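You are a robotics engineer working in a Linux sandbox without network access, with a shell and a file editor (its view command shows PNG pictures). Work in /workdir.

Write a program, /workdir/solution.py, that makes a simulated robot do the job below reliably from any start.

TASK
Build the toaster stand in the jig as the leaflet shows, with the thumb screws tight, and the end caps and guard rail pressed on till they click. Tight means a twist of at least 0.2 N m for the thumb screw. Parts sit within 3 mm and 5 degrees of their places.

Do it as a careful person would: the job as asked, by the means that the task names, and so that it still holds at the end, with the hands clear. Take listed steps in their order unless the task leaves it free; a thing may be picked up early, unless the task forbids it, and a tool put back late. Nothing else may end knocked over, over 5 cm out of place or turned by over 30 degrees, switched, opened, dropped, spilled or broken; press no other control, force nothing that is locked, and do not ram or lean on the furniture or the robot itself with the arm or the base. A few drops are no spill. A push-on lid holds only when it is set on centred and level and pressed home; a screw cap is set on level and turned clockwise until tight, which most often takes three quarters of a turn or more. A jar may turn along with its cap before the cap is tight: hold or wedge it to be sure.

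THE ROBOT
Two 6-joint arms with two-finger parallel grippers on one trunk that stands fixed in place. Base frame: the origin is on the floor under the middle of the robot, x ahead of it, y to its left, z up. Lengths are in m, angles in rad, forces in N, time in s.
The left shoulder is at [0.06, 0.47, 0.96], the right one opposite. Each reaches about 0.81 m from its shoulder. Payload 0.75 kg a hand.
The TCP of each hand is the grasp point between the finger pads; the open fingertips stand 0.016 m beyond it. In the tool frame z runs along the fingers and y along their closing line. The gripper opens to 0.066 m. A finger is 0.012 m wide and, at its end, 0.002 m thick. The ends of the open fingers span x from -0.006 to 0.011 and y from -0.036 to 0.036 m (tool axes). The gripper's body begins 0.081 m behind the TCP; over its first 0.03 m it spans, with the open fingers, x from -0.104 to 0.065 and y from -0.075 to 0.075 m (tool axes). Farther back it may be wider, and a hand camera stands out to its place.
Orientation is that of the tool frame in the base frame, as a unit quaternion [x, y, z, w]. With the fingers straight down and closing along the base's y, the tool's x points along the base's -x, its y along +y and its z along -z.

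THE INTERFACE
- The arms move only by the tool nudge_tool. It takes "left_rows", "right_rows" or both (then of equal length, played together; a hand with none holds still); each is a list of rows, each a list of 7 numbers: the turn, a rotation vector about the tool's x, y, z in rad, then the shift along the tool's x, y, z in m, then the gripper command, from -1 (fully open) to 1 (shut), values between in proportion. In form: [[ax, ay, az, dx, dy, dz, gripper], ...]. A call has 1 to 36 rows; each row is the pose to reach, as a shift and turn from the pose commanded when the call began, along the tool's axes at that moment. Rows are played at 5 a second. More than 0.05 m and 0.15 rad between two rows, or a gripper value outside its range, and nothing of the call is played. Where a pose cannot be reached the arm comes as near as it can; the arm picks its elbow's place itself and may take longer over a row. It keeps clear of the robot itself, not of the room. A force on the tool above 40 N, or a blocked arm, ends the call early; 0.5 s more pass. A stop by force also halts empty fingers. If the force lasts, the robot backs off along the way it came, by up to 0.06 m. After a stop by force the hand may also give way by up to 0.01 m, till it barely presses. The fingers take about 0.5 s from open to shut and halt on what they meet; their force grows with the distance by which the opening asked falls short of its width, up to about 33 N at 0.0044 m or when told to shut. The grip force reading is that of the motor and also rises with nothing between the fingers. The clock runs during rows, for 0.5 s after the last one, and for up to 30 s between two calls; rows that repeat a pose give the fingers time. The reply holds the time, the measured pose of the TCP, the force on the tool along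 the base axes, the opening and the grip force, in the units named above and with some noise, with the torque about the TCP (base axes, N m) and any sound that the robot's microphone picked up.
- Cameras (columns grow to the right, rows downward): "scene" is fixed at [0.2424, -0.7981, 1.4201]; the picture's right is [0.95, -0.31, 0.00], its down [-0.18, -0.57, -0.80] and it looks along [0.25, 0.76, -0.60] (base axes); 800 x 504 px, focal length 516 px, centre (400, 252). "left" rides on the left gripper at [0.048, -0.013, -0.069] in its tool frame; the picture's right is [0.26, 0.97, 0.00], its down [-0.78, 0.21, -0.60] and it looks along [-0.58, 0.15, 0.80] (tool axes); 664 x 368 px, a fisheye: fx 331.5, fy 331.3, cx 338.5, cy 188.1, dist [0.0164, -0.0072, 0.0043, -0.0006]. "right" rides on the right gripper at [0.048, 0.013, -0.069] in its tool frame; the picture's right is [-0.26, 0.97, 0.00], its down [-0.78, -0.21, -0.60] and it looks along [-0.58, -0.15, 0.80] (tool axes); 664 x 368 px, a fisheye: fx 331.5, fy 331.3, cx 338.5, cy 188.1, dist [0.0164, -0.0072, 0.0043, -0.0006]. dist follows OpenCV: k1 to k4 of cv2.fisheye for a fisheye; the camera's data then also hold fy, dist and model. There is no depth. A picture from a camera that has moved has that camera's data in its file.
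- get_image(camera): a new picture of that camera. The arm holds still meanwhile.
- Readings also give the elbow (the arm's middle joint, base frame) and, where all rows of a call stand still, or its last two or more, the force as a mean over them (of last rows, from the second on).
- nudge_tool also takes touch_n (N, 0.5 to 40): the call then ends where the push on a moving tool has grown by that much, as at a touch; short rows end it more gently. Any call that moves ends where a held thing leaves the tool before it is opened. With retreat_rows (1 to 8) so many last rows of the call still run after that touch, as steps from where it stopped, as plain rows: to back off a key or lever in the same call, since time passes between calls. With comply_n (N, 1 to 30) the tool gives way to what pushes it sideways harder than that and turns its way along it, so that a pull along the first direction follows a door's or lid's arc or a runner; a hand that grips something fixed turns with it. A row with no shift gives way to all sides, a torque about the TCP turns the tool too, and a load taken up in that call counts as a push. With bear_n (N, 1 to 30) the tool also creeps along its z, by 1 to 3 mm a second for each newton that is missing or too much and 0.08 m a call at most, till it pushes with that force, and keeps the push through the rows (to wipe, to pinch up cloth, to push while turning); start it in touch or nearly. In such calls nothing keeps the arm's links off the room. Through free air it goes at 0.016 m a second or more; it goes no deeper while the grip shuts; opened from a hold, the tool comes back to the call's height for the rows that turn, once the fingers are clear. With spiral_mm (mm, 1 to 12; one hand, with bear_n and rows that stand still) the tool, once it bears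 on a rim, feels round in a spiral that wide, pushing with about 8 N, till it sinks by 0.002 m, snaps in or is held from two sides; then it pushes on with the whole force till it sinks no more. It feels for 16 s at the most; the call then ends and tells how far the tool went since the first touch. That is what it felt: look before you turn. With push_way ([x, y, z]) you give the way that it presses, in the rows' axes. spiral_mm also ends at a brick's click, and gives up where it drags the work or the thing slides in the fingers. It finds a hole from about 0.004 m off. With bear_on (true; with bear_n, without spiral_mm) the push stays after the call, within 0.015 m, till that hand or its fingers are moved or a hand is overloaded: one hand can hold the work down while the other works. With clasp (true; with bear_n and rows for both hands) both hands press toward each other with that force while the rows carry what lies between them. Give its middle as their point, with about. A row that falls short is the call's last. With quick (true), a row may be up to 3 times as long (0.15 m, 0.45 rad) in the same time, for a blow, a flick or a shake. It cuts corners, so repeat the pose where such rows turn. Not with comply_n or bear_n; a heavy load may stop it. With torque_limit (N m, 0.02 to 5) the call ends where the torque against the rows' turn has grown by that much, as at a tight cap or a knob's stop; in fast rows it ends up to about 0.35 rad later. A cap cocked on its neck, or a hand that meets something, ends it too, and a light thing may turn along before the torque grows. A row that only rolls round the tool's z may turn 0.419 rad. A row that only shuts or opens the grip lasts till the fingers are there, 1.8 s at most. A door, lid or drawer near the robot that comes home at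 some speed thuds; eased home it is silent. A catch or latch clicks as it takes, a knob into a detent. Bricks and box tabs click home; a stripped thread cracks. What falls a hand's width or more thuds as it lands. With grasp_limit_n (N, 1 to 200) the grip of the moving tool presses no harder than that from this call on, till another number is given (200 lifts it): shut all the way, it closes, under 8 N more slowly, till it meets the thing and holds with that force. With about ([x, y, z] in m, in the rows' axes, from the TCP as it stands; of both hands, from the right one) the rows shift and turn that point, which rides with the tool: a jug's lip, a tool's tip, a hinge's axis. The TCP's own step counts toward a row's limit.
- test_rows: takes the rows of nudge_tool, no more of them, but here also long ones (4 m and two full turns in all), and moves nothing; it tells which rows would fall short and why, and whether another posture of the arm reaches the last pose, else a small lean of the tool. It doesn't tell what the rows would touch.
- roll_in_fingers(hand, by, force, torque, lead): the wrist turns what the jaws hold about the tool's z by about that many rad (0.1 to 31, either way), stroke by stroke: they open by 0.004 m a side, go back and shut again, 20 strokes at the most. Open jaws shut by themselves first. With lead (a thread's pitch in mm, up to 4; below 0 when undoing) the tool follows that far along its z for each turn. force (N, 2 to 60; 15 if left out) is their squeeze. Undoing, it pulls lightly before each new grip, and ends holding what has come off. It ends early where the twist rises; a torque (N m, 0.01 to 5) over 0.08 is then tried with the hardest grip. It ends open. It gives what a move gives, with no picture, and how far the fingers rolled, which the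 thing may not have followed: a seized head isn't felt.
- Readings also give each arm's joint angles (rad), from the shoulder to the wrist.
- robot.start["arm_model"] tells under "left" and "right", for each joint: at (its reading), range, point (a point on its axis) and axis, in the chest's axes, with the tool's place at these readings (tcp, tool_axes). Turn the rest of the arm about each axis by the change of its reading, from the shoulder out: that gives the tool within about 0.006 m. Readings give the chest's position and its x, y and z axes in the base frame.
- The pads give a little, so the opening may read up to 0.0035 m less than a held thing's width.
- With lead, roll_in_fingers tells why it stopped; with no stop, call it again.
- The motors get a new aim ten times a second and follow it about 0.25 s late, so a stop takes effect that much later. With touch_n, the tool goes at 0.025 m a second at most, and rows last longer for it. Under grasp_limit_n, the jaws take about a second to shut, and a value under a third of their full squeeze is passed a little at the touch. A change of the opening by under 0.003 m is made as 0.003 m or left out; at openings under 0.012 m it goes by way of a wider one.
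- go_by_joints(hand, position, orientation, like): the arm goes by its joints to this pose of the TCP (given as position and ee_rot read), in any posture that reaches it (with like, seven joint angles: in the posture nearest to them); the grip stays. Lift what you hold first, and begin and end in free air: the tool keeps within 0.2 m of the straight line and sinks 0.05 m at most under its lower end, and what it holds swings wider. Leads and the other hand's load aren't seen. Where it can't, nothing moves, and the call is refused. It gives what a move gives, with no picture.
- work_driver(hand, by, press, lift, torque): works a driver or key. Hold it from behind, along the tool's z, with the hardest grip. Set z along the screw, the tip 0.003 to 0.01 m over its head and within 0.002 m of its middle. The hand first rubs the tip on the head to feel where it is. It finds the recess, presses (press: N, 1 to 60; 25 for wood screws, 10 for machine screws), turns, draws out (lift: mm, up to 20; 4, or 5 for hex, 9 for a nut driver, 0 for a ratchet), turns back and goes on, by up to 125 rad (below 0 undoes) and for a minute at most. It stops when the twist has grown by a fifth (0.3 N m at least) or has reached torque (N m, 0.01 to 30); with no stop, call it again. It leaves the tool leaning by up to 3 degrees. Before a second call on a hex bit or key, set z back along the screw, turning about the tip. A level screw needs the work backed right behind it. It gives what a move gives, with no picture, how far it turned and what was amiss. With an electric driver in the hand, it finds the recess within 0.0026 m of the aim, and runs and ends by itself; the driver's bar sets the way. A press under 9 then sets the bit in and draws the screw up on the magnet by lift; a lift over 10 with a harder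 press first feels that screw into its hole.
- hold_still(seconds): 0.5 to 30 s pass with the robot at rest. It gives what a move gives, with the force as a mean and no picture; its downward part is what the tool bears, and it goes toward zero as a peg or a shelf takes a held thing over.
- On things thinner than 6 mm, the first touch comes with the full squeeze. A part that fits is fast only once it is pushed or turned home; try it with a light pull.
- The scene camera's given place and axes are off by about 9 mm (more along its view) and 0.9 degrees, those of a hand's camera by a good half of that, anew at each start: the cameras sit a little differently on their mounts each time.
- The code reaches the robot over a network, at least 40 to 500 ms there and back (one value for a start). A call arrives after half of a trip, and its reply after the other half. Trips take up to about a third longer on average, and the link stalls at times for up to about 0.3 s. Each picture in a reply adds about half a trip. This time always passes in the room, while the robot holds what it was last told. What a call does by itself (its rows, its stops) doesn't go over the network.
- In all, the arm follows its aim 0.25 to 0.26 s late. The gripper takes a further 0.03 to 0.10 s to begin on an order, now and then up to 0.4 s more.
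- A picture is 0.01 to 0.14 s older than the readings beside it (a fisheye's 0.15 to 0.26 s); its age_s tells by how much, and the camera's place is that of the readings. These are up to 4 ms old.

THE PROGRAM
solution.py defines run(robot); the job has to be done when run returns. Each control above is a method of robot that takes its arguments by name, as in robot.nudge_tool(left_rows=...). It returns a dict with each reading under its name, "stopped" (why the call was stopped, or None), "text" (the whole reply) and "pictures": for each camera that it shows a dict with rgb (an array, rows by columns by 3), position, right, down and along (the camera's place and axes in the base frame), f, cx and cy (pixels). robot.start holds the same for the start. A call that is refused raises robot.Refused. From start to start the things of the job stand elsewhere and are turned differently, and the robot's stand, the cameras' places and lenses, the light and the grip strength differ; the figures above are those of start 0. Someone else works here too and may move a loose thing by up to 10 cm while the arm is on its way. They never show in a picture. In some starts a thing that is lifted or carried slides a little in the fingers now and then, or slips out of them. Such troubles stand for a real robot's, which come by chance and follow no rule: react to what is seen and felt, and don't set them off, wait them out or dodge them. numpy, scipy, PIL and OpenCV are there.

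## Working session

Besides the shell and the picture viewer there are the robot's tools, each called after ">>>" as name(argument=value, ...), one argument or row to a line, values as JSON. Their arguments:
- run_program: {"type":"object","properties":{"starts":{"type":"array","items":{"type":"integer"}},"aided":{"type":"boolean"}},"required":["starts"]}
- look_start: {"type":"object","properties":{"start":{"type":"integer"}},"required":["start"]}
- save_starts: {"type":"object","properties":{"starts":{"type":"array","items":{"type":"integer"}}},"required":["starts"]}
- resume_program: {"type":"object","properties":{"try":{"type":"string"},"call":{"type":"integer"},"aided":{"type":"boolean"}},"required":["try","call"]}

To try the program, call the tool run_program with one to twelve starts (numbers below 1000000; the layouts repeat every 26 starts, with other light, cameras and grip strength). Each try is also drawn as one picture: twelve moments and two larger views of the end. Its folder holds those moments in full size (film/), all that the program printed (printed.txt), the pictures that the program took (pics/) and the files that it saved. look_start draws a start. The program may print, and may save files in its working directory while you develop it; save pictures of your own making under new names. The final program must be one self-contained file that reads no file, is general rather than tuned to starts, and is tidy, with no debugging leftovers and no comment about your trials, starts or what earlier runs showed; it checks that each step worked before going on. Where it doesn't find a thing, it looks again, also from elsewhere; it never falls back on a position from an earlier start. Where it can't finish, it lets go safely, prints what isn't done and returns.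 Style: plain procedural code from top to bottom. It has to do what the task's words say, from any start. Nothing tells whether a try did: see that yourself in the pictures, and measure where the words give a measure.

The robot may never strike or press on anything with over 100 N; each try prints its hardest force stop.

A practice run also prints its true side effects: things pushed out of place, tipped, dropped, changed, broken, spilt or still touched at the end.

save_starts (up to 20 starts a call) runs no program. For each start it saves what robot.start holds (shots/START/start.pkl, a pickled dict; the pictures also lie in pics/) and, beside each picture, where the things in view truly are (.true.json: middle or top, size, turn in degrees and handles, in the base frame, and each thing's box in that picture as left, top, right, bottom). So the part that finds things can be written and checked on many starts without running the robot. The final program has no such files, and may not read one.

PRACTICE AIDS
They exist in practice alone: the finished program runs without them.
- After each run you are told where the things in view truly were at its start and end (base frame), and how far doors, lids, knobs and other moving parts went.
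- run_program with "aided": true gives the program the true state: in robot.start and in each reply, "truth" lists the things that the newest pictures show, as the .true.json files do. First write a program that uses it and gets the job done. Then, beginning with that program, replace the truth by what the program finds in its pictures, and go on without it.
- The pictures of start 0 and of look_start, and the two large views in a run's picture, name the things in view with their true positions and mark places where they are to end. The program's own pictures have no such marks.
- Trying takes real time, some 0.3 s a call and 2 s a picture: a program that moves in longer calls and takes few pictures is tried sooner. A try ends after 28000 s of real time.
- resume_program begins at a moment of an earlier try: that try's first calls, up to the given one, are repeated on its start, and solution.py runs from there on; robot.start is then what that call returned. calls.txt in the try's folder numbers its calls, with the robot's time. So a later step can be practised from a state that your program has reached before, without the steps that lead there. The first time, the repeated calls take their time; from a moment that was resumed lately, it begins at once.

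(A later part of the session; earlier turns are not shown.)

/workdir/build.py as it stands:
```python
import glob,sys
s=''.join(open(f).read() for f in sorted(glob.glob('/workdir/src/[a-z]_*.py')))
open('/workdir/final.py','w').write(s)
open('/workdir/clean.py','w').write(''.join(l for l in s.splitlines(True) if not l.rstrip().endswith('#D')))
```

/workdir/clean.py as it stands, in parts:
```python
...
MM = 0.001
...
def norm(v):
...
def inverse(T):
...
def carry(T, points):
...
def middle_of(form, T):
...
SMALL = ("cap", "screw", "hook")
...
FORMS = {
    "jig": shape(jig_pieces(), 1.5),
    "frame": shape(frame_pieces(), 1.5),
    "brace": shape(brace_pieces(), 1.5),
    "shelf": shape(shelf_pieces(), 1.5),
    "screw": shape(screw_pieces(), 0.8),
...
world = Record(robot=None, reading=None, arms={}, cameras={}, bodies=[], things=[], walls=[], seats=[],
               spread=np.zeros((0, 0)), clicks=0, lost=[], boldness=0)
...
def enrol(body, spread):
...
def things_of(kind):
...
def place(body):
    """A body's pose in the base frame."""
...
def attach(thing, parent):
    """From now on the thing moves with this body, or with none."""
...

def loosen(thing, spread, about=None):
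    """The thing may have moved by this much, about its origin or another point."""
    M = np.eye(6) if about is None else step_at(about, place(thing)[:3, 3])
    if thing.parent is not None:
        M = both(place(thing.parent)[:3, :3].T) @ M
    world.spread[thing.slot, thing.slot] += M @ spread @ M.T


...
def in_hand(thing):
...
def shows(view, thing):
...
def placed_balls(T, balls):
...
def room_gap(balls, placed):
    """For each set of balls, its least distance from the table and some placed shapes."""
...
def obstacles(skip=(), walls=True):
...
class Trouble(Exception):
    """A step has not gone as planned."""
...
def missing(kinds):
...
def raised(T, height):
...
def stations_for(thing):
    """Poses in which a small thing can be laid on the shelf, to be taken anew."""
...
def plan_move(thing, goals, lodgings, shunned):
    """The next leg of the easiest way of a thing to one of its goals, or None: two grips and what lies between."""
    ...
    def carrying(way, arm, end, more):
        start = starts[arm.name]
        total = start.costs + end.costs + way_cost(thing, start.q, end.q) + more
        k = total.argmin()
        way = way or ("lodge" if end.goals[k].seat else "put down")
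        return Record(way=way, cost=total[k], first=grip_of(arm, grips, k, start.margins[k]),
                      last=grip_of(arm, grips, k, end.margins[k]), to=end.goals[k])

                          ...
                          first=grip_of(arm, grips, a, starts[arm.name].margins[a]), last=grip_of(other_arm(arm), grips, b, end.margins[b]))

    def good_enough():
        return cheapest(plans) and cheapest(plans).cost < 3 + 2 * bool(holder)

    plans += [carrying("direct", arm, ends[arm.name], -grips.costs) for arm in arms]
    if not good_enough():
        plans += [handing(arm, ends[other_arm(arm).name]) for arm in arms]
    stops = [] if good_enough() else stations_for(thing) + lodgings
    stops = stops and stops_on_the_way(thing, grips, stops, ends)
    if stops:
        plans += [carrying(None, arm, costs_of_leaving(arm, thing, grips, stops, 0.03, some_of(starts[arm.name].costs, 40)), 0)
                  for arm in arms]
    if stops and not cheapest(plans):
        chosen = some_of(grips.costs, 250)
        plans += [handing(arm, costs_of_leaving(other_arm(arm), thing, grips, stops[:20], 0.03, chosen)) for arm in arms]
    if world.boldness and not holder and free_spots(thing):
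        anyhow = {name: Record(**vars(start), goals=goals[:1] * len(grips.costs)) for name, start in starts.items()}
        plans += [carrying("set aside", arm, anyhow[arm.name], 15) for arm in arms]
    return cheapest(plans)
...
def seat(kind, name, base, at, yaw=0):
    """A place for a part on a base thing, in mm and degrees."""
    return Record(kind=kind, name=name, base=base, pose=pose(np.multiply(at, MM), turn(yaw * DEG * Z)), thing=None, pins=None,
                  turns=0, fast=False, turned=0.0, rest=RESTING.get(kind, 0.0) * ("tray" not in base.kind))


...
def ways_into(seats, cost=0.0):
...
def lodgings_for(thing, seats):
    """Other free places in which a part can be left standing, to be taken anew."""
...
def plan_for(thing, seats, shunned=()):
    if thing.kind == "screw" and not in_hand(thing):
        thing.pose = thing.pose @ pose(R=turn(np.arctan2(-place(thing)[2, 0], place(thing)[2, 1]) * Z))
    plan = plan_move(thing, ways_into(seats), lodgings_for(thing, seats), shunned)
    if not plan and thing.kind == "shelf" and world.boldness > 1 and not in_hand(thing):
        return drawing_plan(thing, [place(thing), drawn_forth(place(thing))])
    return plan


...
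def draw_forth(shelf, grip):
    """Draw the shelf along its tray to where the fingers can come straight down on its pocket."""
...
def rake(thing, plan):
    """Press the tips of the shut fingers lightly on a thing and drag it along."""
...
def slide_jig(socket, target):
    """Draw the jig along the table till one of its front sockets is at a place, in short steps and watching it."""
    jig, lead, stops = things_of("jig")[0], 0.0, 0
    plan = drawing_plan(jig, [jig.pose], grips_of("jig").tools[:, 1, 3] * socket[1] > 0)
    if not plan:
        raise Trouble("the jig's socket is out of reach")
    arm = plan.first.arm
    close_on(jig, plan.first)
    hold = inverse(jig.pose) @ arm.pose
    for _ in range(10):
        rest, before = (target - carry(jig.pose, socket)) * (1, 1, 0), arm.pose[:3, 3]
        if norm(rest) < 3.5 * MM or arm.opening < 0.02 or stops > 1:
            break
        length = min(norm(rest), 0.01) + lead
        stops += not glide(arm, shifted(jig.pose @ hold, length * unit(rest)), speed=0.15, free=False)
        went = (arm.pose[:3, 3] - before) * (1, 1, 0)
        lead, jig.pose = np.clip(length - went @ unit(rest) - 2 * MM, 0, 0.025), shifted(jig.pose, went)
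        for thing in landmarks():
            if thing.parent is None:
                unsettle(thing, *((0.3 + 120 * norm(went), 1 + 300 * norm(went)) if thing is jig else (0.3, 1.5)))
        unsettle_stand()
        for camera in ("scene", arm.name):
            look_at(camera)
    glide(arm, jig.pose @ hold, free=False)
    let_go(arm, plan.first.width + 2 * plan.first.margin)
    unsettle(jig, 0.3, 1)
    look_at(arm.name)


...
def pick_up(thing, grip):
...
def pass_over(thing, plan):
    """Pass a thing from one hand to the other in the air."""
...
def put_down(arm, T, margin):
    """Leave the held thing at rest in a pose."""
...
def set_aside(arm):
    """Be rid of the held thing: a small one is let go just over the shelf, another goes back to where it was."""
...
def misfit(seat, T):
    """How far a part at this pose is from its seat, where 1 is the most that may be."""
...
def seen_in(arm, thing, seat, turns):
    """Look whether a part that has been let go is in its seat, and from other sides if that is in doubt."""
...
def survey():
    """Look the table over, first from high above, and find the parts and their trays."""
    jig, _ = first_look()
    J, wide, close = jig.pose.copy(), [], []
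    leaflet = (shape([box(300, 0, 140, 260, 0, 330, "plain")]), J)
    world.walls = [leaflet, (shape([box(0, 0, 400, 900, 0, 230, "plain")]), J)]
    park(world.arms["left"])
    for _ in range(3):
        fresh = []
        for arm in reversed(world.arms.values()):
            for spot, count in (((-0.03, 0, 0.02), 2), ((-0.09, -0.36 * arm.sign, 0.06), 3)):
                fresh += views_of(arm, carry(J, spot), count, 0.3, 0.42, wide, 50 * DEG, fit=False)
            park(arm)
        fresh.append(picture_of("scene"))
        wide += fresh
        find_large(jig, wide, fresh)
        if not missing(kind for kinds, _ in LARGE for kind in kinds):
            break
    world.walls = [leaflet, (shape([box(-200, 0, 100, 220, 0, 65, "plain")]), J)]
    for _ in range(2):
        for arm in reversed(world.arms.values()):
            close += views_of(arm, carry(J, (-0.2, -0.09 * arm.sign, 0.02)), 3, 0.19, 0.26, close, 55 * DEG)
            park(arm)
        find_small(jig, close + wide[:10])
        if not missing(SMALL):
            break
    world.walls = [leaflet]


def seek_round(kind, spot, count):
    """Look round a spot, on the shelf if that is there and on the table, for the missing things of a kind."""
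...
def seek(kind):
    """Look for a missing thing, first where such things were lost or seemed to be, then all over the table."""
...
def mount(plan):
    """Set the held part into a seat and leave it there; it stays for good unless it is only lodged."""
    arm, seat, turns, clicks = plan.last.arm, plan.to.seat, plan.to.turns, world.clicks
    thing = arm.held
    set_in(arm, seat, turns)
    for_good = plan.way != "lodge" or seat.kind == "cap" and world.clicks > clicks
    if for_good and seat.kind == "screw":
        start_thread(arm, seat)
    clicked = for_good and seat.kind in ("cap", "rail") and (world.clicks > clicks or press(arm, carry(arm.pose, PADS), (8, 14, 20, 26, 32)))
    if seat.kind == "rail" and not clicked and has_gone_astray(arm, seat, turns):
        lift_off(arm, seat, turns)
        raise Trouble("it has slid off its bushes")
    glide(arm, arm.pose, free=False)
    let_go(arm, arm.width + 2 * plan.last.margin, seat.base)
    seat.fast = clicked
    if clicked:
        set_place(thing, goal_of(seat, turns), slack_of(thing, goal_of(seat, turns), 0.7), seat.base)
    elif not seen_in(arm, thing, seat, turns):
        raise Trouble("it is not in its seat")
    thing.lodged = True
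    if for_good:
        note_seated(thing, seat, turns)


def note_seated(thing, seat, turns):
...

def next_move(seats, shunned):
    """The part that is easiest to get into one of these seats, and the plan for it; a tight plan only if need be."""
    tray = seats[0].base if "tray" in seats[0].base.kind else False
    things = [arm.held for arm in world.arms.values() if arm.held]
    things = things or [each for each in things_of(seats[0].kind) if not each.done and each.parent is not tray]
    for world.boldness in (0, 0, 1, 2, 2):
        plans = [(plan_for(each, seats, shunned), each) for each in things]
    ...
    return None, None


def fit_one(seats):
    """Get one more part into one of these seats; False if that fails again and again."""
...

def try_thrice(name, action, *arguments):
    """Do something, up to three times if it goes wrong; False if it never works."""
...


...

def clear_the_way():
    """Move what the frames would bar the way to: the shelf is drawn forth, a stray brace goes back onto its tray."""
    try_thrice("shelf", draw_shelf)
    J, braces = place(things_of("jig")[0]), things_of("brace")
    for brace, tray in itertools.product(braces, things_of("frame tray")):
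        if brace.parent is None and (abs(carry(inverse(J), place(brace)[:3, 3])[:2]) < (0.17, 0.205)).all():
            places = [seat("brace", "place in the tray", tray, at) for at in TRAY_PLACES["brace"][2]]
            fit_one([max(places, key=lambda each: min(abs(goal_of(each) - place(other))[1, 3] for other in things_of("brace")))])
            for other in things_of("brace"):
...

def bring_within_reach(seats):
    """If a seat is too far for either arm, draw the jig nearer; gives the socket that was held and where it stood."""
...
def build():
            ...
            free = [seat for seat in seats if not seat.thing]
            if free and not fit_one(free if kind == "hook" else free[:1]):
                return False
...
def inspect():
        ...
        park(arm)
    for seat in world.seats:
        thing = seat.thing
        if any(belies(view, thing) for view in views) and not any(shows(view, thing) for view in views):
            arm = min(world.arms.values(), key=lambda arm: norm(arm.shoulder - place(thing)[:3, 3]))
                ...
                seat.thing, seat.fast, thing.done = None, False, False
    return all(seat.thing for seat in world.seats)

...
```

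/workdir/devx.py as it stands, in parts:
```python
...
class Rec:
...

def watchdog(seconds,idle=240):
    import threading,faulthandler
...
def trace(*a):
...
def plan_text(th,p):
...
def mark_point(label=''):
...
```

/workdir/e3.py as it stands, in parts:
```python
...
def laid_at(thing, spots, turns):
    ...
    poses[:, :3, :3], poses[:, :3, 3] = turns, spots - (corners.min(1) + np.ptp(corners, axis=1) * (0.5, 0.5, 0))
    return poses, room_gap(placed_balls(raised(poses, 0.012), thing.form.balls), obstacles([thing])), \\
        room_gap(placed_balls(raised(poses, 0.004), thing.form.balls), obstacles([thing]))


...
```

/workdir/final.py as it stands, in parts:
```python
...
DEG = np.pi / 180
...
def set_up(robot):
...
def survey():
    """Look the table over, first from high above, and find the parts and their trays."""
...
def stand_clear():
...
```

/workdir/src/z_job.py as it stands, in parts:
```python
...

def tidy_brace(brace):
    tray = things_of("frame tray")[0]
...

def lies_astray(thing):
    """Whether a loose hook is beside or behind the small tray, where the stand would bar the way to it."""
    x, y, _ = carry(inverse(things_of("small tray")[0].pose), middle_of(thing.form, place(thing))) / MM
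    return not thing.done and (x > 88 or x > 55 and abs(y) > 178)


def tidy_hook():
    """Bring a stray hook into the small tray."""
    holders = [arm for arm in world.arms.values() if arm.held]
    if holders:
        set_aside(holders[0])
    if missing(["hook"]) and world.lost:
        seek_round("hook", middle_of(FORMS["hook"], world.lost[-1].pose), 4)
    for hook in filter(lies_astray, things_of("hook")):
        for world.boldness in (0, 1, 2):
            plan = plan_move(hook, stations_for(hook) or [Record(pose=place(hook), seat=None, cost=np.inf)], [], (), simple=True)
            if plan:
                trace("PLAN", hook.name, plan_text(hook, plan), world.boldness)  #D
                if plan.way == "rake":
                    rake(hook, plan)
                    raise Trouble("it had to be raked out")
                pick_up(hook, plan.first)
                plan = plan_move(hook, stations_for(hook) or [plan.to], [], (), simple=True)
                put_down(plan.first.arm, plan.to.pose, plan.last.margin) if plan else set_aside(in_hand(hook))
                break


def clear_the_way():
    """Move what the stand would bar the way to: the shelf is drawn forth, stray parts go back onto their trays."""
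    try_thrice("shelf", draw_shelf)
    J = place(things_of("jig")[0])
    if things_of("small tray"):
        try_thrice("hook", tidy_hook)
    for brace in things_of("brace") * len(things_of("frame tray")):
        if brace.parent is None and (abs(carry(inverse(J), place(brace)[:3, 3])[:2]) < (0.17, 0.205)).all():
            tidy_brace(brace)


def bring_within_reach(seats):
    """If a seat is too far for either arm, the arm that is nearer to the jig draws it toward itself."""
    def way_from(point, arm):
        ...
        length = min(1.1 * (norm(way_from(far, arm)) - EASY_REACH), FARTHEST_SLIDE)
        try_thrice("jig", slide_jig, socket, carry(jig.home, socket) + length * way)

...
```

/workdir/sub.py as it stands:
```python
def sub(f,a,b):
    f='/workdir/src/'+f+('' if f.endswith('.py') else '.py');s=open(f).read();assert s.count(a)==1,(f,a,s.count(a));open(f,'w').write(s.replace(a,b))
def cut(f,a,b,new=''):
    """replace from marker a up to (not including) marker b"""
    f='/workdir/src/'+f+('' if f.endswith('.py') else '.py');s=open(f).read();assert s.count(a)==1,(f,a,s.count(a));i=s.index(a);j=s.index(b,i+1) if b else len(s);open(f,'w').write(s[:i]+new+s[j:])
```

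```bash
cd /workdir && cp -r src src_bak8 && cat > e4.py <<'EOF'
exec(open('sub.py').read())
# --- tidying through fit_one with no seats
cut('z_job','def next_move(','def try_thrice(','''def lies_astray(thing):
    """Whether a loose part lies where the stand would bar the way to it: by the jig, or behind the small tray's floor."""
    middle = middle_of(thing.form, place(thing))
    if thing.kind == "brace":
        return thing.parent is None and (abs(carry(inverse(things_of("jig")[0].pose), middle)[:2]) < (0.17, 0.205)).all()
    spots = [carry(inverse(tray.pose), middle) / MM for tray in things_of("small tray")]
    return any(x > 88 or x > 55 and abs(y) > 178 for x, y, _ in spots)


def next_move(kind, seats, shunned):
    """The part that is easiest to move on, and the plan for it; a tight plan only if need be."""
    things = [arm.held for arm in world.arms.values() if arm.held]
    things = things or [each for each in things_of(kind) if not each.done and (seats or lies_astray(each))]
    for world.boldness in (0, 0, 1, 2, 2):
        plans = [(plan_for(each, seats, shunned), each) for each in things]
        if any(plan for plan, _ in plans):
            return min([(plan, each) for plan, each in plans if plan], key=lambda pair: pair[0].cost)
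    return None, None


def take_leg(thing, plan):
    if plan.way == "draw":
        draw_forth(thing, plan.first)
    elif plan.way == "rake":
        rake(thing, plan)
    elif not in_hand(thing):
        pick_up(thing, plan.first)
    elif plan.way == "hand over":
        pass_over(thing, plan)
    elif plan.to.seat:
        mount(plan)
    else:
        put_down(plan.first.arm, plan.to.pose, plan.last.margin)


def move_parts(kind, seats):
    """Get one more part into one of these seats, or with no seats all stray parts onto their tray; False if none is seated."""
    shunned, troubles, lost = [], 0, len(world.lost)
    for _ in range(60):
        mark_point(kind)  #D
        plan, holders = None, [arm for arm in world.arms.values() if arm.held]
        try:
            if len(world.lost) > lost and not holders:
                seek_round(kind, middle_of(FORMS[kind], world.lost[-1].pose), 4)
                lost = len(world.lost)
            for thing, goal in itertools.product(things_of(kind), ways_into(seats)):
                if not thing.done and not in_hand(thing) and misfit(goal.seat, place(thing)) < 1:
                    note_seated(thing, goal.seat, min(ways_into([goal.seat]), key=lambda way: norm(way.pose - place(thing))).turns)
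                    return True
            plan, thing = next_move(kind, seats, shunned)
            trace("PLAN", *((thing.name, plan_text(thing, plan), world.boldness) if plan else ["none"]))  #D
            if plan:
                take_leg(thing, plan)
                if thing.done:
                    return True
            elif holders:
                set_aside(holders[0])
                raise Trouble("it cannot be set in as it is held")
            elif missing([kind]) and seek(kind):
                lost = len(world.lost)
            else:
                break
        except Trouble as trouble:
            print(f"{seats[0].name if len(seats) == 1 else kind}: {trouble}")
            trace("TROUBLE", trouble)  #D
            troubles += 1
            if plan and (not holders or plan.way == "hand over"):
                shunned.append(plan.last if holders else plan.first)
            if troubles > 13:
                break
    return False


''')
cut('z_job','def tidy_brace(','def bring_within_reach(','''def clear_the_way():
    """Move what the stand would bar the way to: the shelf is drawn forth, stray parts go back onto their trays."""
    try_thrice("shelf", draw_shelf)
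    for kind in ("brace", *SMALL):
        move_parts(kind, [])


''')
sub('z_job','not fit_one(free if kind == "hook" else free[:1])','not move_parts(kind, free if kind == "hook" else free[:1])')
sub('z_job','carry(jig.home, socket)','carry(jig.home.pose, socket)')
sub('z_job','''        if not missing(SMALL):
            break
    world.walls = [leaflet]
''','''        if not missing(SMALL):
            break
    world.walls, jig.home = [leaflet], marker_at(jig)
''')
sub('e_world','''def loosen(thing''','''def marker_at(thing):
    """A body that stays where a thing is now."""
    marker = enrol(Record(kind="marker", pose=np.eye(4), parent=thing), np.zeros((6, 6)))
    attach(marker, None)
    return marker


def loosen(thing''')
sub('k_seats','''    plan = plan_move(thing, ways_into(seats), lodgings_for(thing, seats), shunned)
''','''    goals = ways_into(seats) or stations_for(thing)
    plan = goals and plan_move(thing, goals, lodgings_for(thing, seats), shunned)
''')
sub('k_seats',''' * ("tray" not in base.kind))''',''' * ("tray" not in base.kind))''')
sub('j_grasp','''        way = way or ("lodge" if end.goals[k].seat else "put down")
''','')
sub('j_grasp','plans += [carrying(None, arm,','plans += [carrying("stop", arm,')
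sub('j_grasp','stops = [] if good_enough() else','stops = [] if good_enough() or not goals[0].seat else')
sub('z_job','for_good = plan.way != "lodge" or','for_good = plan.way == "direct" or')
sub('j_grasp','''    return poses, room_gap(placed_balls(raised(poses, 0.012), thing.form.balls), obstacles([thing])), \\
        room_gap(placed_balls(raised(poses, 0.004), thing.form.balls), obstacles([thing]))
''','''    above, beside = (room_gap(placed_balls(raised(poses, height), thing.form.balls), obstacles([thing])) for height in (0.012, 0.004))
    return poses, above, beside
''')
sub('l_hands','2 * MM, 0, 0.025), shifted','2 * MM, 0, 0.035), shifted')
cut('z_job','''    for seat in world.seats:
        thing = seat.thing
        if any(belies''','''    return all(seat.thing for seat in world.seats)''','''    for seat in [seat for seat in world.seats if seat.kind == "hook"]:
        thing = seat.thing
        if not any(shows(view, thing) and view.fits[thing.name][0] > 0.68 for view in views):
            arm = min(world.arms.values(), key=lambda arm: norm(arm.shoulder - place(thing)[:3, 3]))
            if not seen_in(arm, thing, seat, seat.turns):
                seat.thing, seat.fast, thing.done = None, False, False
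''')
EOF
python e4.py && sed -i 's/if not fit_one(free if kind==.hook. else free\[:1\])/if not move_parts(kind,free if kind=="hook" else free[:1])/' devx.py && python build.py && python -m pyflakes clean.py 2>&1 | head; grep -n "free_spots\|fit_one" src/*.py devx.py; python t51.py | head -60; ls runs | tail -20
```

```text
python3.13: No module named pyflakes
0 603 -40 ho(-189,134,14 t83) ho(-208,80,14 t83) ho(-166,-148,14 t82) sc(-190,187,23 t159)
1 553 -40 ho(-199,46,14 t83) ho(-153,159,9 t90) ho(-177,-154,14 t83) ho(-209,110,14 t83) ho(-201,-90,14 t83)
2 603 -90 ho(-216,124,14 t83) ho(-173,155,14 t82) ho(-205,-19,14 t83) ho(-167,-172,14 t83) ho(-206,-86,14 t83) sc(-260,158,18 t69) sc(-203,57,18 t69)
3 573 -189 ho(-223,77,14 t83) ho(-176,-164,12 t90) ho(-223,-61,14 t83) ho(-221,-114,14 t83) sc(-226,145,18 t69)
4 603 -40 ho(-196,147,14 t83) ho(-179,-136,14 t83) sc(-232,130,18 t69) sc(-260,88,17 t104)
5 553 -40 ho(-242,184,16 t81) ho(-199,48,14 t83) ho(-157,-139,25 t80) ho(-268,162,20 t38) ho(-202,-103,14 t83) sc(-271,133,15 t98) sc(-174,158,18 t69)
6 553 -190 ho(-176,-156,14 t83) ho(-201,73,14 t83) ho(-198,-35,14 t83) sc(-276,124,9 t69)
7 553 -190 ho(-190,149,14 t83) ho(-179,45,44 t7) ho(-184,-80,14 t83)
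8 603 -140 ho(-188,138,14 t83) ho(-191,-141,14 t83) ho(-183,6,14 t83) sc(-222,128,18 t69)
9 553 -40 ho(-175,158,14 t106) ho(-202,-130,14 t83) ho(-216,21,15 t87) ho(-151,2,16 t80)
10 553 -240 ho(-194,12,14 t83) ho(-180,138,14 t83) ho(-180,-163,14 t82) sc(-245,187,9 t69) sc(-268,109,18 t109)
11 553 -40 ho(-181,68,14 t83) ho(-178,-57,44 t6) ho(-186,1,14 t83) ho(-180,-146,14 t83)
12 653 -190 ho(-134,87,28 t180) ho(-208,-21,14 t83) ho(-191,-164,14 t82) ho(-133,-13,28 t180) sc(-197,137,18 t69)
13 553 -90 br(-36,-186,7 t180) ho(-193,84,14 t83) ho(-186,4,14 t83) ho(-190,-49,14 t83) ho(-203,-164,14 t82) sc(-206,160,18 t69) sc(-265,133,16 t100)
14 553 -140 br(-204,-214,24 t7) ho(-195,-147,14 t83) sc(-279,99,14 t51)
15 553 -140 ho(-202,31,14 t83) ho(-205,154,14 t83) ho(-196,-132,14 t83) sc(-252,192,13 t90)
16 603 -240 ho(-269,110,12 t78) ho(-201,-112,14 t83) ho(-145,-4,28 t180) ho(-155,-188,5 t83) ho(-196,-43,14 t83) sc(-198,158,18 t69)
17 603 -190 ho(-230,169,20 t119) ho(-83,-177,28 t180) ho(-182,-143,14 t83) ho(-184,-77,25 t80) sc(-166,189,14 t51)
18 553 -40 ho(-223,182,22 t103) ho(-202,89,14 t83) ho(-200,-46,14 t83) ho(-206,-135,14 t83) ho(-184,-1,44 t9) sc(-257,166,17 t103)
19 653 -140 ho(-207,-31,14 t83) ho(-180,-169,9 t91) sc(-165,148,18 t69)
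20 603 -190 ho(-159,150,14 t82) ho(-206,66,14 t83) ho(-154,-187,5 t83) ho(-196,-119,14 t83)
21 553 -40 ho(-203,-58,14 t83) ho(-207,-157,14 t83) sc(-202,137,18 t69) sc(-294,110,19 t180)
22 603 -140 ho(-181,143,14 t83) ho(-206,-74,14 t83) ho(-174,-174,14 t106) sc(-260,172,17 t105)
23 553 -40 ho(-194,167,14 t83) ho(-136,-55,28 t180) ho(-147,151,28 t180) ho(-184,-102,14 t83) ho(-195,23,14 t83) sc(-271,151,15 t97) sc(-212,112,18 t69)
24 603 -90 ho(-206,99,14 t83) ho(-155,165,15 t83) ho(-156,-158,13 t79) ho(-188,-79,14 t83) sc(-228,196,9 t69) sc(-195,32,18 t69)
25 553 -40 ho(-180,157,14 t82)
033_start82
033_start83
033_start84
033_start85
033_start86
034_start89
034_start91
034_start93
035_start100
035_start101
035_start102
035_start103
035_start111
035_start90
035_start94
035_start95
035_start96
035_start97
035_start98
035_start99
```

```bash
cd /workdir && cat > chk.py <<'EOF'
import ast,builtins,symtable,sys,re
s=open('/workdir/clean.py').read();t=symtable.symtable(s,'clean','exec')
top={x.get_name() for x in t.get_symbols() if x.is_assigned() or x.is_imported() or x.is_namespace()}
used=set()
def go(tb):
    for x in tb.get_symbols():
        if x.is_referenced() and (x.is_global() or tb is t):
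            used.add(x.get_name())
            if x.get_name() not in top and not hasattr(builtins,x.get_name()): print('UNDEFINED',x.get_name(),'in',tb.get_name())
        if tb is not t and x.is_local() and not x.is_referenced() and not x.get_name().startswith(('_','.')) and not any(x.get_name() in [y.get_name() for y in c.get_symbols()] for c in tb.get_children()): print('unused',x.get_name(),'in',tb.get_name())
    for c in tb.get_children(): go(c)
go(t);print('unused top',top-used-{'run'})
print(len(s.splitlines()),'lines; long:',sum(len(l)>130 for l in s.splitlines()),sum(len(l)>120 for l in s.splitlines()))
EOF
python chk.py; (timeout 550 python t31.py 035_start94 035_start90 -p > /tmp/a.txt 2>&1 &) ; timeout 500 python t52.py; sleep 100; cat /tmp/a.txt
```

```text
unused x in oblong
unused y in oblong
unused half_x in oblong
unused half_y in oblong
unused z in oblong
unused normal in mark
unused sides in shape
unused radius in wire
unused tone in wire
unused side in finger_pieces
unused side in finger_lines
unused blur in packed
unused hulls in outline
unused kind in things_of
unused skip in thing_hulls
unused spacing in outlines
unused pieces in outlines
unused skip in obstacles
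unused at in paced
unused speed in glide
unused pieces in best_views
unused yaw in tray_places
unused fan in pinches_of
unused half in pinches_of
unused ring in pinches_of
unused tilts in pinches_of
unused T in tipping
unused lift in room_cost
unused poses in gap
unused openings in gap
unused flat in hands_apart
unused grids in floor_spots
unused others in stations_for
unused thing in stops_on_the_way
unused grips in stops_on_the_way
unused ends in stops_on_the_way
unused poses in stops_on_the_way
unused carrying in plan_move
unused handing in plan_move
unused chosen in plan_move
unused anyhow in plan_move
unused kind in mounted
unused names in seats_for
unused cost in ways_into
unused seats in lodgings_for
unused others in lodgings_for
unused rates in doubt_between
unused T in shifts_in_hand
unused pads in shifts_in_hand
unused rolls in shifts_in_hand
unused pads in see_snapped
unused radius in wiggle
unused twist in wiggle
unused step in wiggle
unused before in way_out
unused steps in way_out
unused T in misfit
unused seat in stroke_poses
unused grip in stroke_poses
unused height in stroke_poses
unused axis in start_thread
unused grip in twist_borne
unused tilts in press_on_top
unused seats in next_move
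unused shunned in next_move
unused top {'finger_pieces', 'pixels_of', 'finger_lines'}
3339 lines; long: 27 92
[ 0.564 -0.363  0.764] ['front cross brace']
left 0 0 0 0
right 0 89 338 6
   take 0.5 r t8 az0 m0 [-48   0  10] 15
   take 0.5 r t8 az0 m0 [-58   0  10] 15
   take 0.5 r t0 az60 m0 [-57   0  10] 15
   leave 0.1 r t42 az-15 m0 [-56   4   5] 21
   leave 0.1 r t42 az-15 m0 [56 -4  5] 21
   leave 0.1 r t42 az-15 m0 [56 -2  3] 21
left 2 0 0 0
right 2 156 462 11
   take 0.3 r t0 az60 m0 [-57   0   6] 15
   take 0.4 r t8 az0 m0 [-48   0   6] 15
   take 0.4 r t8 az0 m0 [-58   0   6] 15
   leave 0.0 r t42 az-15 m0 [16 -4  5] 21
   leave 0.0 r t42 az-15 m0 [-16   4   5] 21
   leave 0.0 r t42 az-15 m0 [-16   2   3] 21
035_start94 13 39s [] [('hook', 4)] 
035_start90 10 33s [] [('hook', 3)] 
```

View /workdir/v/c.png

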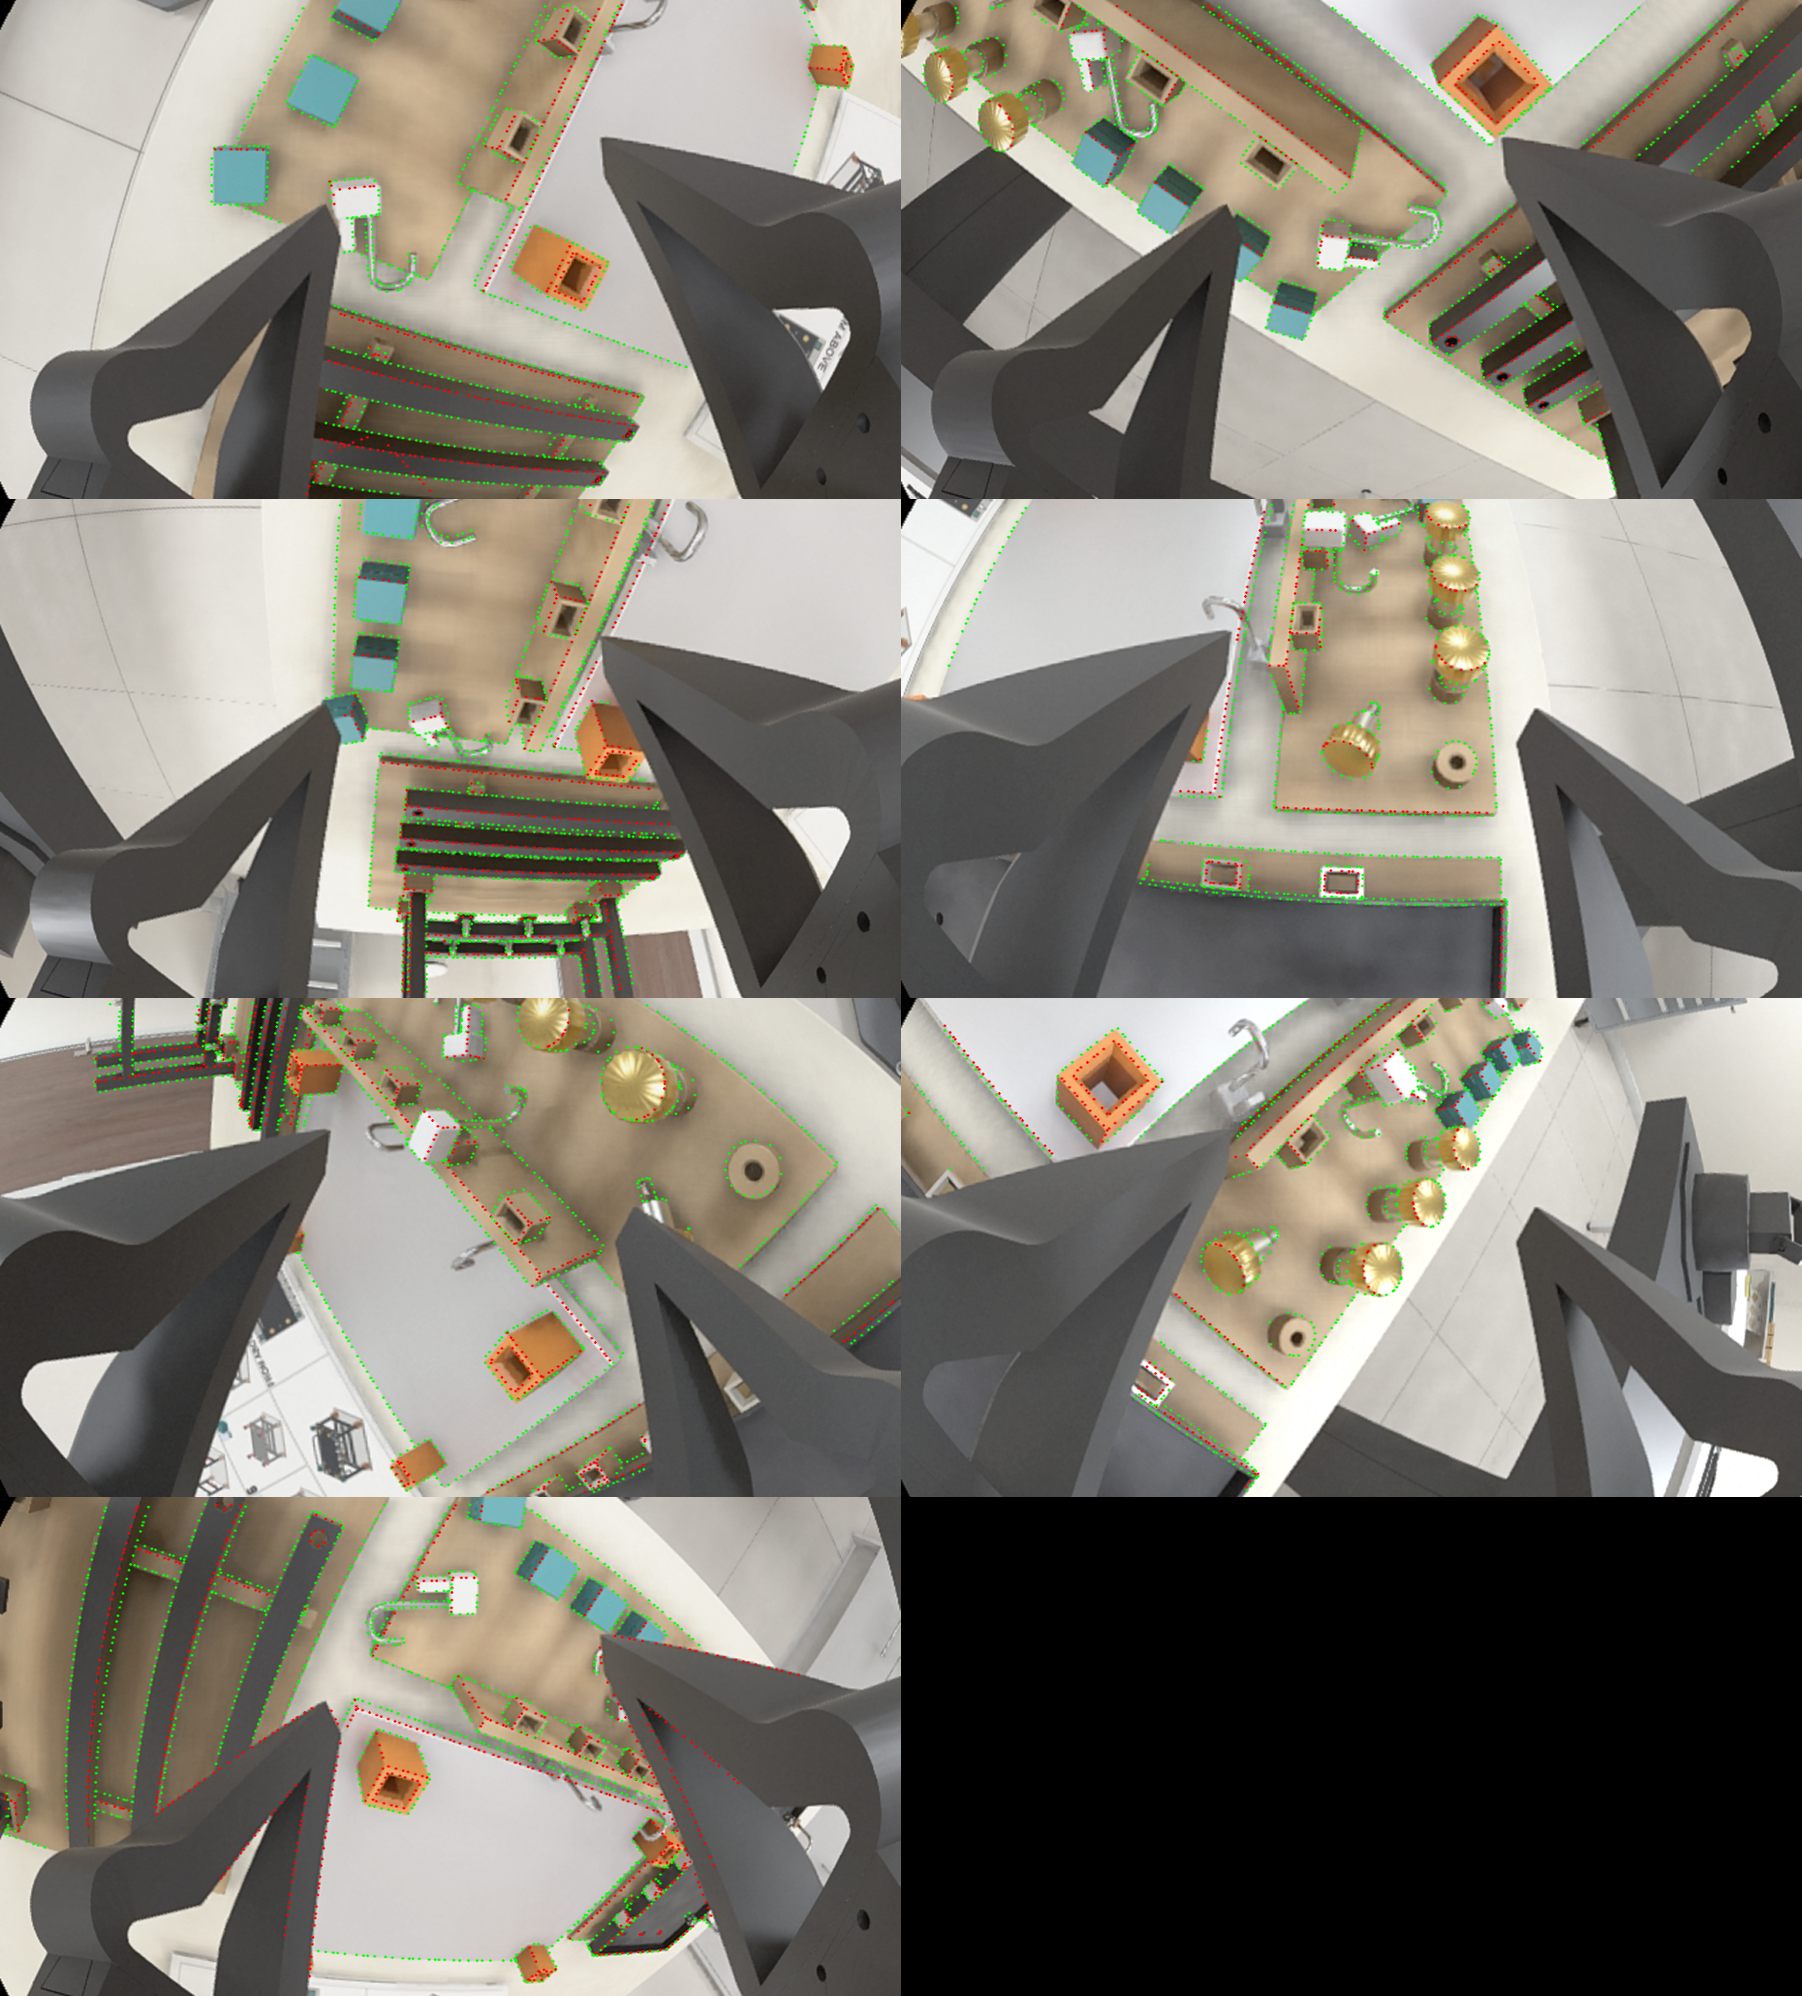

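```bash
cd /workdir && for r in 90 94 98 111; do echo == $r; grep "find hook" runs/035_start$r/log.txt | head -22 | cut -c1-120; done; grep -n "def tone_maps" -A32 src/c_vision.py; grep -n "def thin_edges" -A22 src/c_vision.py
```

```text
== 90
39 206/31 find hook * [445.9 -214.9 754.8] tilt 84.2 fit 0.81 hue 0.67 n 296
39 213/33 find hook * [463.9 -357.8 755.3] tilt 82.6 fit 0.83 hue 0.70 n 364
39 223/34 find hook * [469.6 -142.0 784.4] tilt 2.07 fit 0.82 hue 0.70 n 272
39 229/35 find hook - [515.8 -105.5 767.6] tilt 16.5 fit 0.52 hue 0.68 n 194
39 237/36 find hook - [583.1 -333.1 752.6] tilt 104.4 fit 0.22 hue 0.25 n 196
39 243/38 find hook - [528.6 -180.6 763.7] tilt 67.2 fit 0.50 hue 0.73 n 175
39 248/39 find hook - [365.6 27.7 757.9] tilt 145.0 fit 0.43 hue 0.63 n 148
39 255/40 find hook - [591.1 -390.4 770.3] tilt 162.6 fit 0.44 hue 0.52 n 312
53 309/47 find hook - [565.5 -335.8 769.1] tilt 105.3 fit 0.43 hue 0.43 n 210
53 312/50 find hook - [331.0 17.4 814.9] tilt 148.4 fit 0.31 hue 0.65 n 175
53 313/51 find hook - [568.9 -51.0 774.5] tilt 166.0 fit 0.31 hue 0.46 n 163
53 314/52 find hook - [370.7 -434.1 767.5] tilt 42.9 fit 0.42 hue 0.38 n 175
53 315/53 find hook - [514.5 -183.5 758.3] tilt 88.8 fit 0.50 hue 0.70 n 236
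== 94
43 233/36 find hook * [413.0 -283.8 755.4] tilt 83.7 fit 0.85 hue 0.75 n 411
43 238/37 find hook * [408.4 -352.4 755.1] tilt 83.6 fit 0.82 hue 0.72 n 381
43 243/38 find hook * [455.8 -427.8 745.3] tilt 83.7 fit 0.86 hue 0.71 n 313
43 250/39 find hook - [526.4 -380.9 764.4] tilt 77.7 fit 0.41 hue 0.57 n 187
43 253/40 find hook - [485.7 -419.6 751.0] tilt 57.9 fit 0.43 hue 0.77 n 304
43 257/41 find hook * [338.1 -128.1 751.5] tilt 76.2 fit 0.72 hue 0.73 n 366
43 261/43 find hook - [466.0 -247.5 759.1] tilt 128.5 fit 0.54 hue 0.79 n 261
43 263/43 find hook - [465.7 -247.6 786.3] tilt 168.1 fit 0.57 hue 0.67 n 279
43 268/45 find hook - [530.0 -66.3 764.9] tilt 170.3 fit 0.36 hue 0.48 n 220
58 308/52 find hook - [347.2 -475.0 747.6] tilt 72.8 fit 0.43 hue 0.55 n 221
58 309/53 find hook - [465.8 -247.9 786.5] tilt 167.9 fit 0.57 hue 0.66 n 278
58 310/54 find hook - [466.6 -247.6 757.9] tilt 127.7 fit 0.55 hue 0.67 n 203
58 312/55 find hook - [408.5 -352.5 755.2] tilt 83.3 fit 0.80 hue 0.32 n 425
58 314/56 find hook - [539.8 -377.8 750.3] tilt 98.8 fit 0.34 hue 0.24 n 172
1132 3617/381 find hook * [583.1 -249.6 931.5] tilt 83.7 fit 0.74 hue 0.56 n 580
1132 3617/382 find hook - [720.3 -226.5 933.4] tilt 73.8 fit 0.54 hue 0.59 n 150
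1132 3618/382 find hook - [727.4 -183.2 901.8] tilt 4.85 fit 0.58 hue 0.44 n 18
1132 3618/383 find hook - [717.7 -197.0 974.2] tilt 92.4 fit 0.66 hue 0.66 n 119
1132 3619/383 find hook - [725.7 -258.0 938.4] tilt 10.1 fit 0.51 hue 0.67 n 177
1132 3619/384 find hook - [728.5 -155.8 892.6] tilt 8.48 fit 0.89 hue 0.32 n 11
1153 3670/395 find hook * [562.6 -321.9 913.1] tilt 9.27 fit 0.83 hue 0.59 n 178
1153 3671/396 find hook - [681.8 -177.3 983.5] tilt 165.3 fit 0.60 hue 0.47 n 73
== 98
40 230/34 find hook * [409.0 -308.9 756.1] tilt 83.5 fit 0.83 hue 0.69 n 355
40 234/36 find hook * [445.3 -38.5 755.6] tilt 83.4 fit 0.83 hue 0.81 n 390
40 238/36 find hook * [398.5 -123.6 755.9] tilt 82.9 fit 0.86 hue 0.69 n 325
40 243/38 find hook * [421.6 -189.4 785.4] tilt 1.90 fit 0.85 hue 0.65 n 222
40 247/39 find hook * [452.0 -377.2 745.8] tilt 83.7 fit 0.84 hue 0.69 n 354
1233 3865/217 find hook * [556.0 -123.2 931.6] tilt 83.0 fit 0.77 hue 0.64 n 496
1257 3921/228 find hook - [617.6 -396.7 1001.6] tilt 131.2 fit 0.61 hue 0.45 n 80
1257 3921/228 find hook - [409.8 -401.5 939.7] tilt 84.5 fit 0.46 hue 0.49 n 80
1257 3922/229 find hook - [382.5 -133.1 996.7] tilt 8.65 fit 0.57 hue 0.40 n 70
1257 3922/229 find hook - [421.8 -412.5 973.1] tilt 93.8 fit 0.68 hue 0.31 n 87
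1257 3923/230 find hook - [437.4 -115.0 996.0] tilt 15.1 fit 0.56 hue 0.40 n 86
1259 3929/231 find hook - [385.0 -116.1 810.9] tilt 11.9 fit 0.42 hue 0.30 n 102
1259 3929/232 find hook - [450.7 -267.7 802.8] tilt 170.2 fit 0.55 hue 0.44 n 37
1259 3930/232 find hook - [384.7 -148.9 809.8] tilt 39.0 fit 0.44 hue 0.38 n 111
1259 3930/233 find hook * [456.8 -248.0 773.1] tilt 164.4 fit 0.63 hue 0.47 n 56
1321 4045/245 find hook * [439.4 -378.1 746.4] tilt 84.6 fit 0.81 hue 0.64 n 475
1335 4071/248 find hook - [326.2 -309.5 793.2] tilt 114.9 fit 0.64 hue 0.24 n 42
1335 4072/249 find hook * [466.7 -379.3 747.4] tilt 90.2 fit 0.83 hue 0.68 n 490
1348 4096/252 find hook * [439.6 -378.9 746.3] tilt 84.0 fit 0.83 hue 0.64 n 386
1364 4125/256 find hook * [471.2 -378.6 746.3] tilt 84.2 fit 0.84 hue 0.61 n 344
1379 4151/259 find hook * [444.9 -378.6 746.1] tilt 84.2 fit 0.83 hue 0.67 n 463
1394 4180/262 find hook * [473.6 -379.1 745.7] tilt 83.9 fit 0.85 hue 0.69 n 368
== 111
41 219/34 find hook * [370.9 -267.9 753.3] tilt 82.9 fit 0.77 hue 0.64 n 374
41 225/36 find hook * [364.3 -38.9 754.4] tilt 82.7 fit 0.81 hue 0.70 n 381
41 232/37 find hook * [375.9 -142.7 784.4] tilt 8.35 fit 0.78 hue 0.81 n 278
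41 239/39 find hook * [369.4 -238.0 784.3] tilt 2.38 fit 0.81 hue 0.65 n 336
41 245/40 find hook * [370.0 -188.2 783.8] tilt 2.02 fit 0.81 hue 0.66 n 251
129:def tone_maps(view, blur):
130-    """For each tone, how well each pixel has it; steel has no colour and is known by its edges."""
131-    if blur:
132-        return packed((blurred(m, blur) / 100 for m in tone_maps(view, 0)), blur)
133-    image = blurred(view.rgb, 1)
134-    level, logs = cv2.transform(image, np.full((1, 3), 1 / 3)), np.log(image + 8)
135-    red, yellow = logs[..., 0] - logs[..., 1], logs[..., 1] - logs[..., 2]
136-    few = np.stack([red, yellow, level], -1)[::5, ::5].reshape(-1, 3)
137-    few = few[few[:, 2] >= np.percentile(few[:, 2], 60)]
138-    colour = np.hypot(few[:, 0], few[:, 1])
139-    pale = np.median(few[colour <= max(0.2, np.percentile(colour, 20))], 0)
140-    red, yellow, level = red - pale[0], yellow - pale[1], level / max(pale[2], 1)
141-    lit, colour = ramp(level, 0.12, 0.2), np.hypot(red, yellow)
142-    edges = np.minimum(blurred(thin_edges(view).sum(0), 2) / 32, 1)
143-    maps = {"dark": ramp(level, 0.62, 0.42) * ramp(colour, 0.32, 0.2),
144-            "orange": ramp(red, 0.27, 0.37) * ramp(yellow, 0.15, 0.3) * lit,
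145-            "teal": ramp(red, -0.15, -0.3) * lit,
146-            "brass": ramp(yellow - 1.6 * np.maximum(red, 0.05), 0.08, 0.18) * lit,
147-            "white": ramp(colour, 0.2, 0.1) * ramp(level, 0.45, 0.65) * np.minimum(blurred(edges, 5) * 4, 1),
148-            "steel": edges,
149-            "wood": ramp(red, 0.04, 0.1) * ramp(red, 0.34, 0.27) * ramp(yellow, 0.1, 0.18) * lit}
150-    return packed(maps.get(tone, 0 * level) for tone in TONES)
151-
152-
153-def look_up(make, view, blur, layer, pixels):
154-    maps, pixels = make(view, blur), pixels / 2 if blur > 1 else pixels
155-    u = np.clip(pixels[..., 0] + 0.5, 0, maps.shape[2] - 1).astype(np.int32)
156-    v = np.clip(pixels[..., 1] + 0.5, 0, maps.shape[1] - 1).astype(np.int32)
157-    return maps.ravel()[(layer * maps.shape[1] + v) * maps.shape[2] + u] * np.float32(0.01)
158-
159-
160-def outline(view, form, T, blockers=None, fingers=None, spacing=3.0, hulls=True):
161-    """The visible edge points of a placed shape, with their pixels and how these move with it."""
104:def thin_edges(view):
105-    """For eight directions, the strength of the edges that run that way, in hundredths."""
106-    image = image_of(view)
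107-    gx, gy = (cv2.Sobel(image, cv2.CV_32F, a, 1 - a, scale=1 / 8) for a in (1, 0))
108-    xx, yy, xy = (cv2.transform(product, np.full((1, 3), 1 / 3)) for product in (gx * gx, gy * gy, gx * gy))
109-    angle, size = 0.5 * np.arctan2(2 * xy, xx - yy), np.sqrt(xx + yy)
110-    grid = np.stack(np.meshgrid(np.arange(size.shape[1]), np.arange(size.shape[0])), -1).astype(np.float32)
111-    way = np.stack([np.cos(angle), np.sin(angle)], -1)
112-    ridge = size > 0.5
113-    for sign in SIDES:
114-        ridge &= size >= cv2.remap(size, grid + sign * way, None, cv2.INTER_LINEAR)
115-    strength = contrast(size[ridge, None] * 0.7, image[ridge].mean(-1))
116-    maps = np.zeros((8, *size.shape), np.int8)
117-    maps[:, ridge] = packed(strength * np.cos(angle[ridge] - np.arange(8)[:, None] * np.pi / 8) ** 16)
118-    return maps
119-
120-
121-@kept
122-def edge_maps(view, blur):
123-    """For eight directions, how near each pixel is to an edge that runs that way; about 0 on average."""
124-    near = [np.minimum(blurred(thin, blur) * 0.025 * blur, 1) for thin in thin_edges(view)]
125-    return packed((m - 0.7 * cv2.blur(m, (int(8 * blur + 9),) * 2) for m in near), blur)
126-
```

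```bash
cd /workdir && sed -i 's/def watchdog(seconds,idle=240)/def watchdog(seconds,idle=900)/' devx.py && cat > solution.py <<'EOF'
exec(open('/workdir/final.py').read());exec(open('/workdir/devx.py').read())
def run(robot):
    watchdog(2500);set_up(Rec(robot))
    survey()
    for kind in ("brace", *SMALL): move_parts(kind, [])
    stand_clear()
    print([(t.name,np.round(middle_of(t.form,place(t))*1000).tolist(),int(np.arccos(place(t)[2,2])/DEG)) for t in things_of('hook')])
EOF
```

```text
(no output)
```

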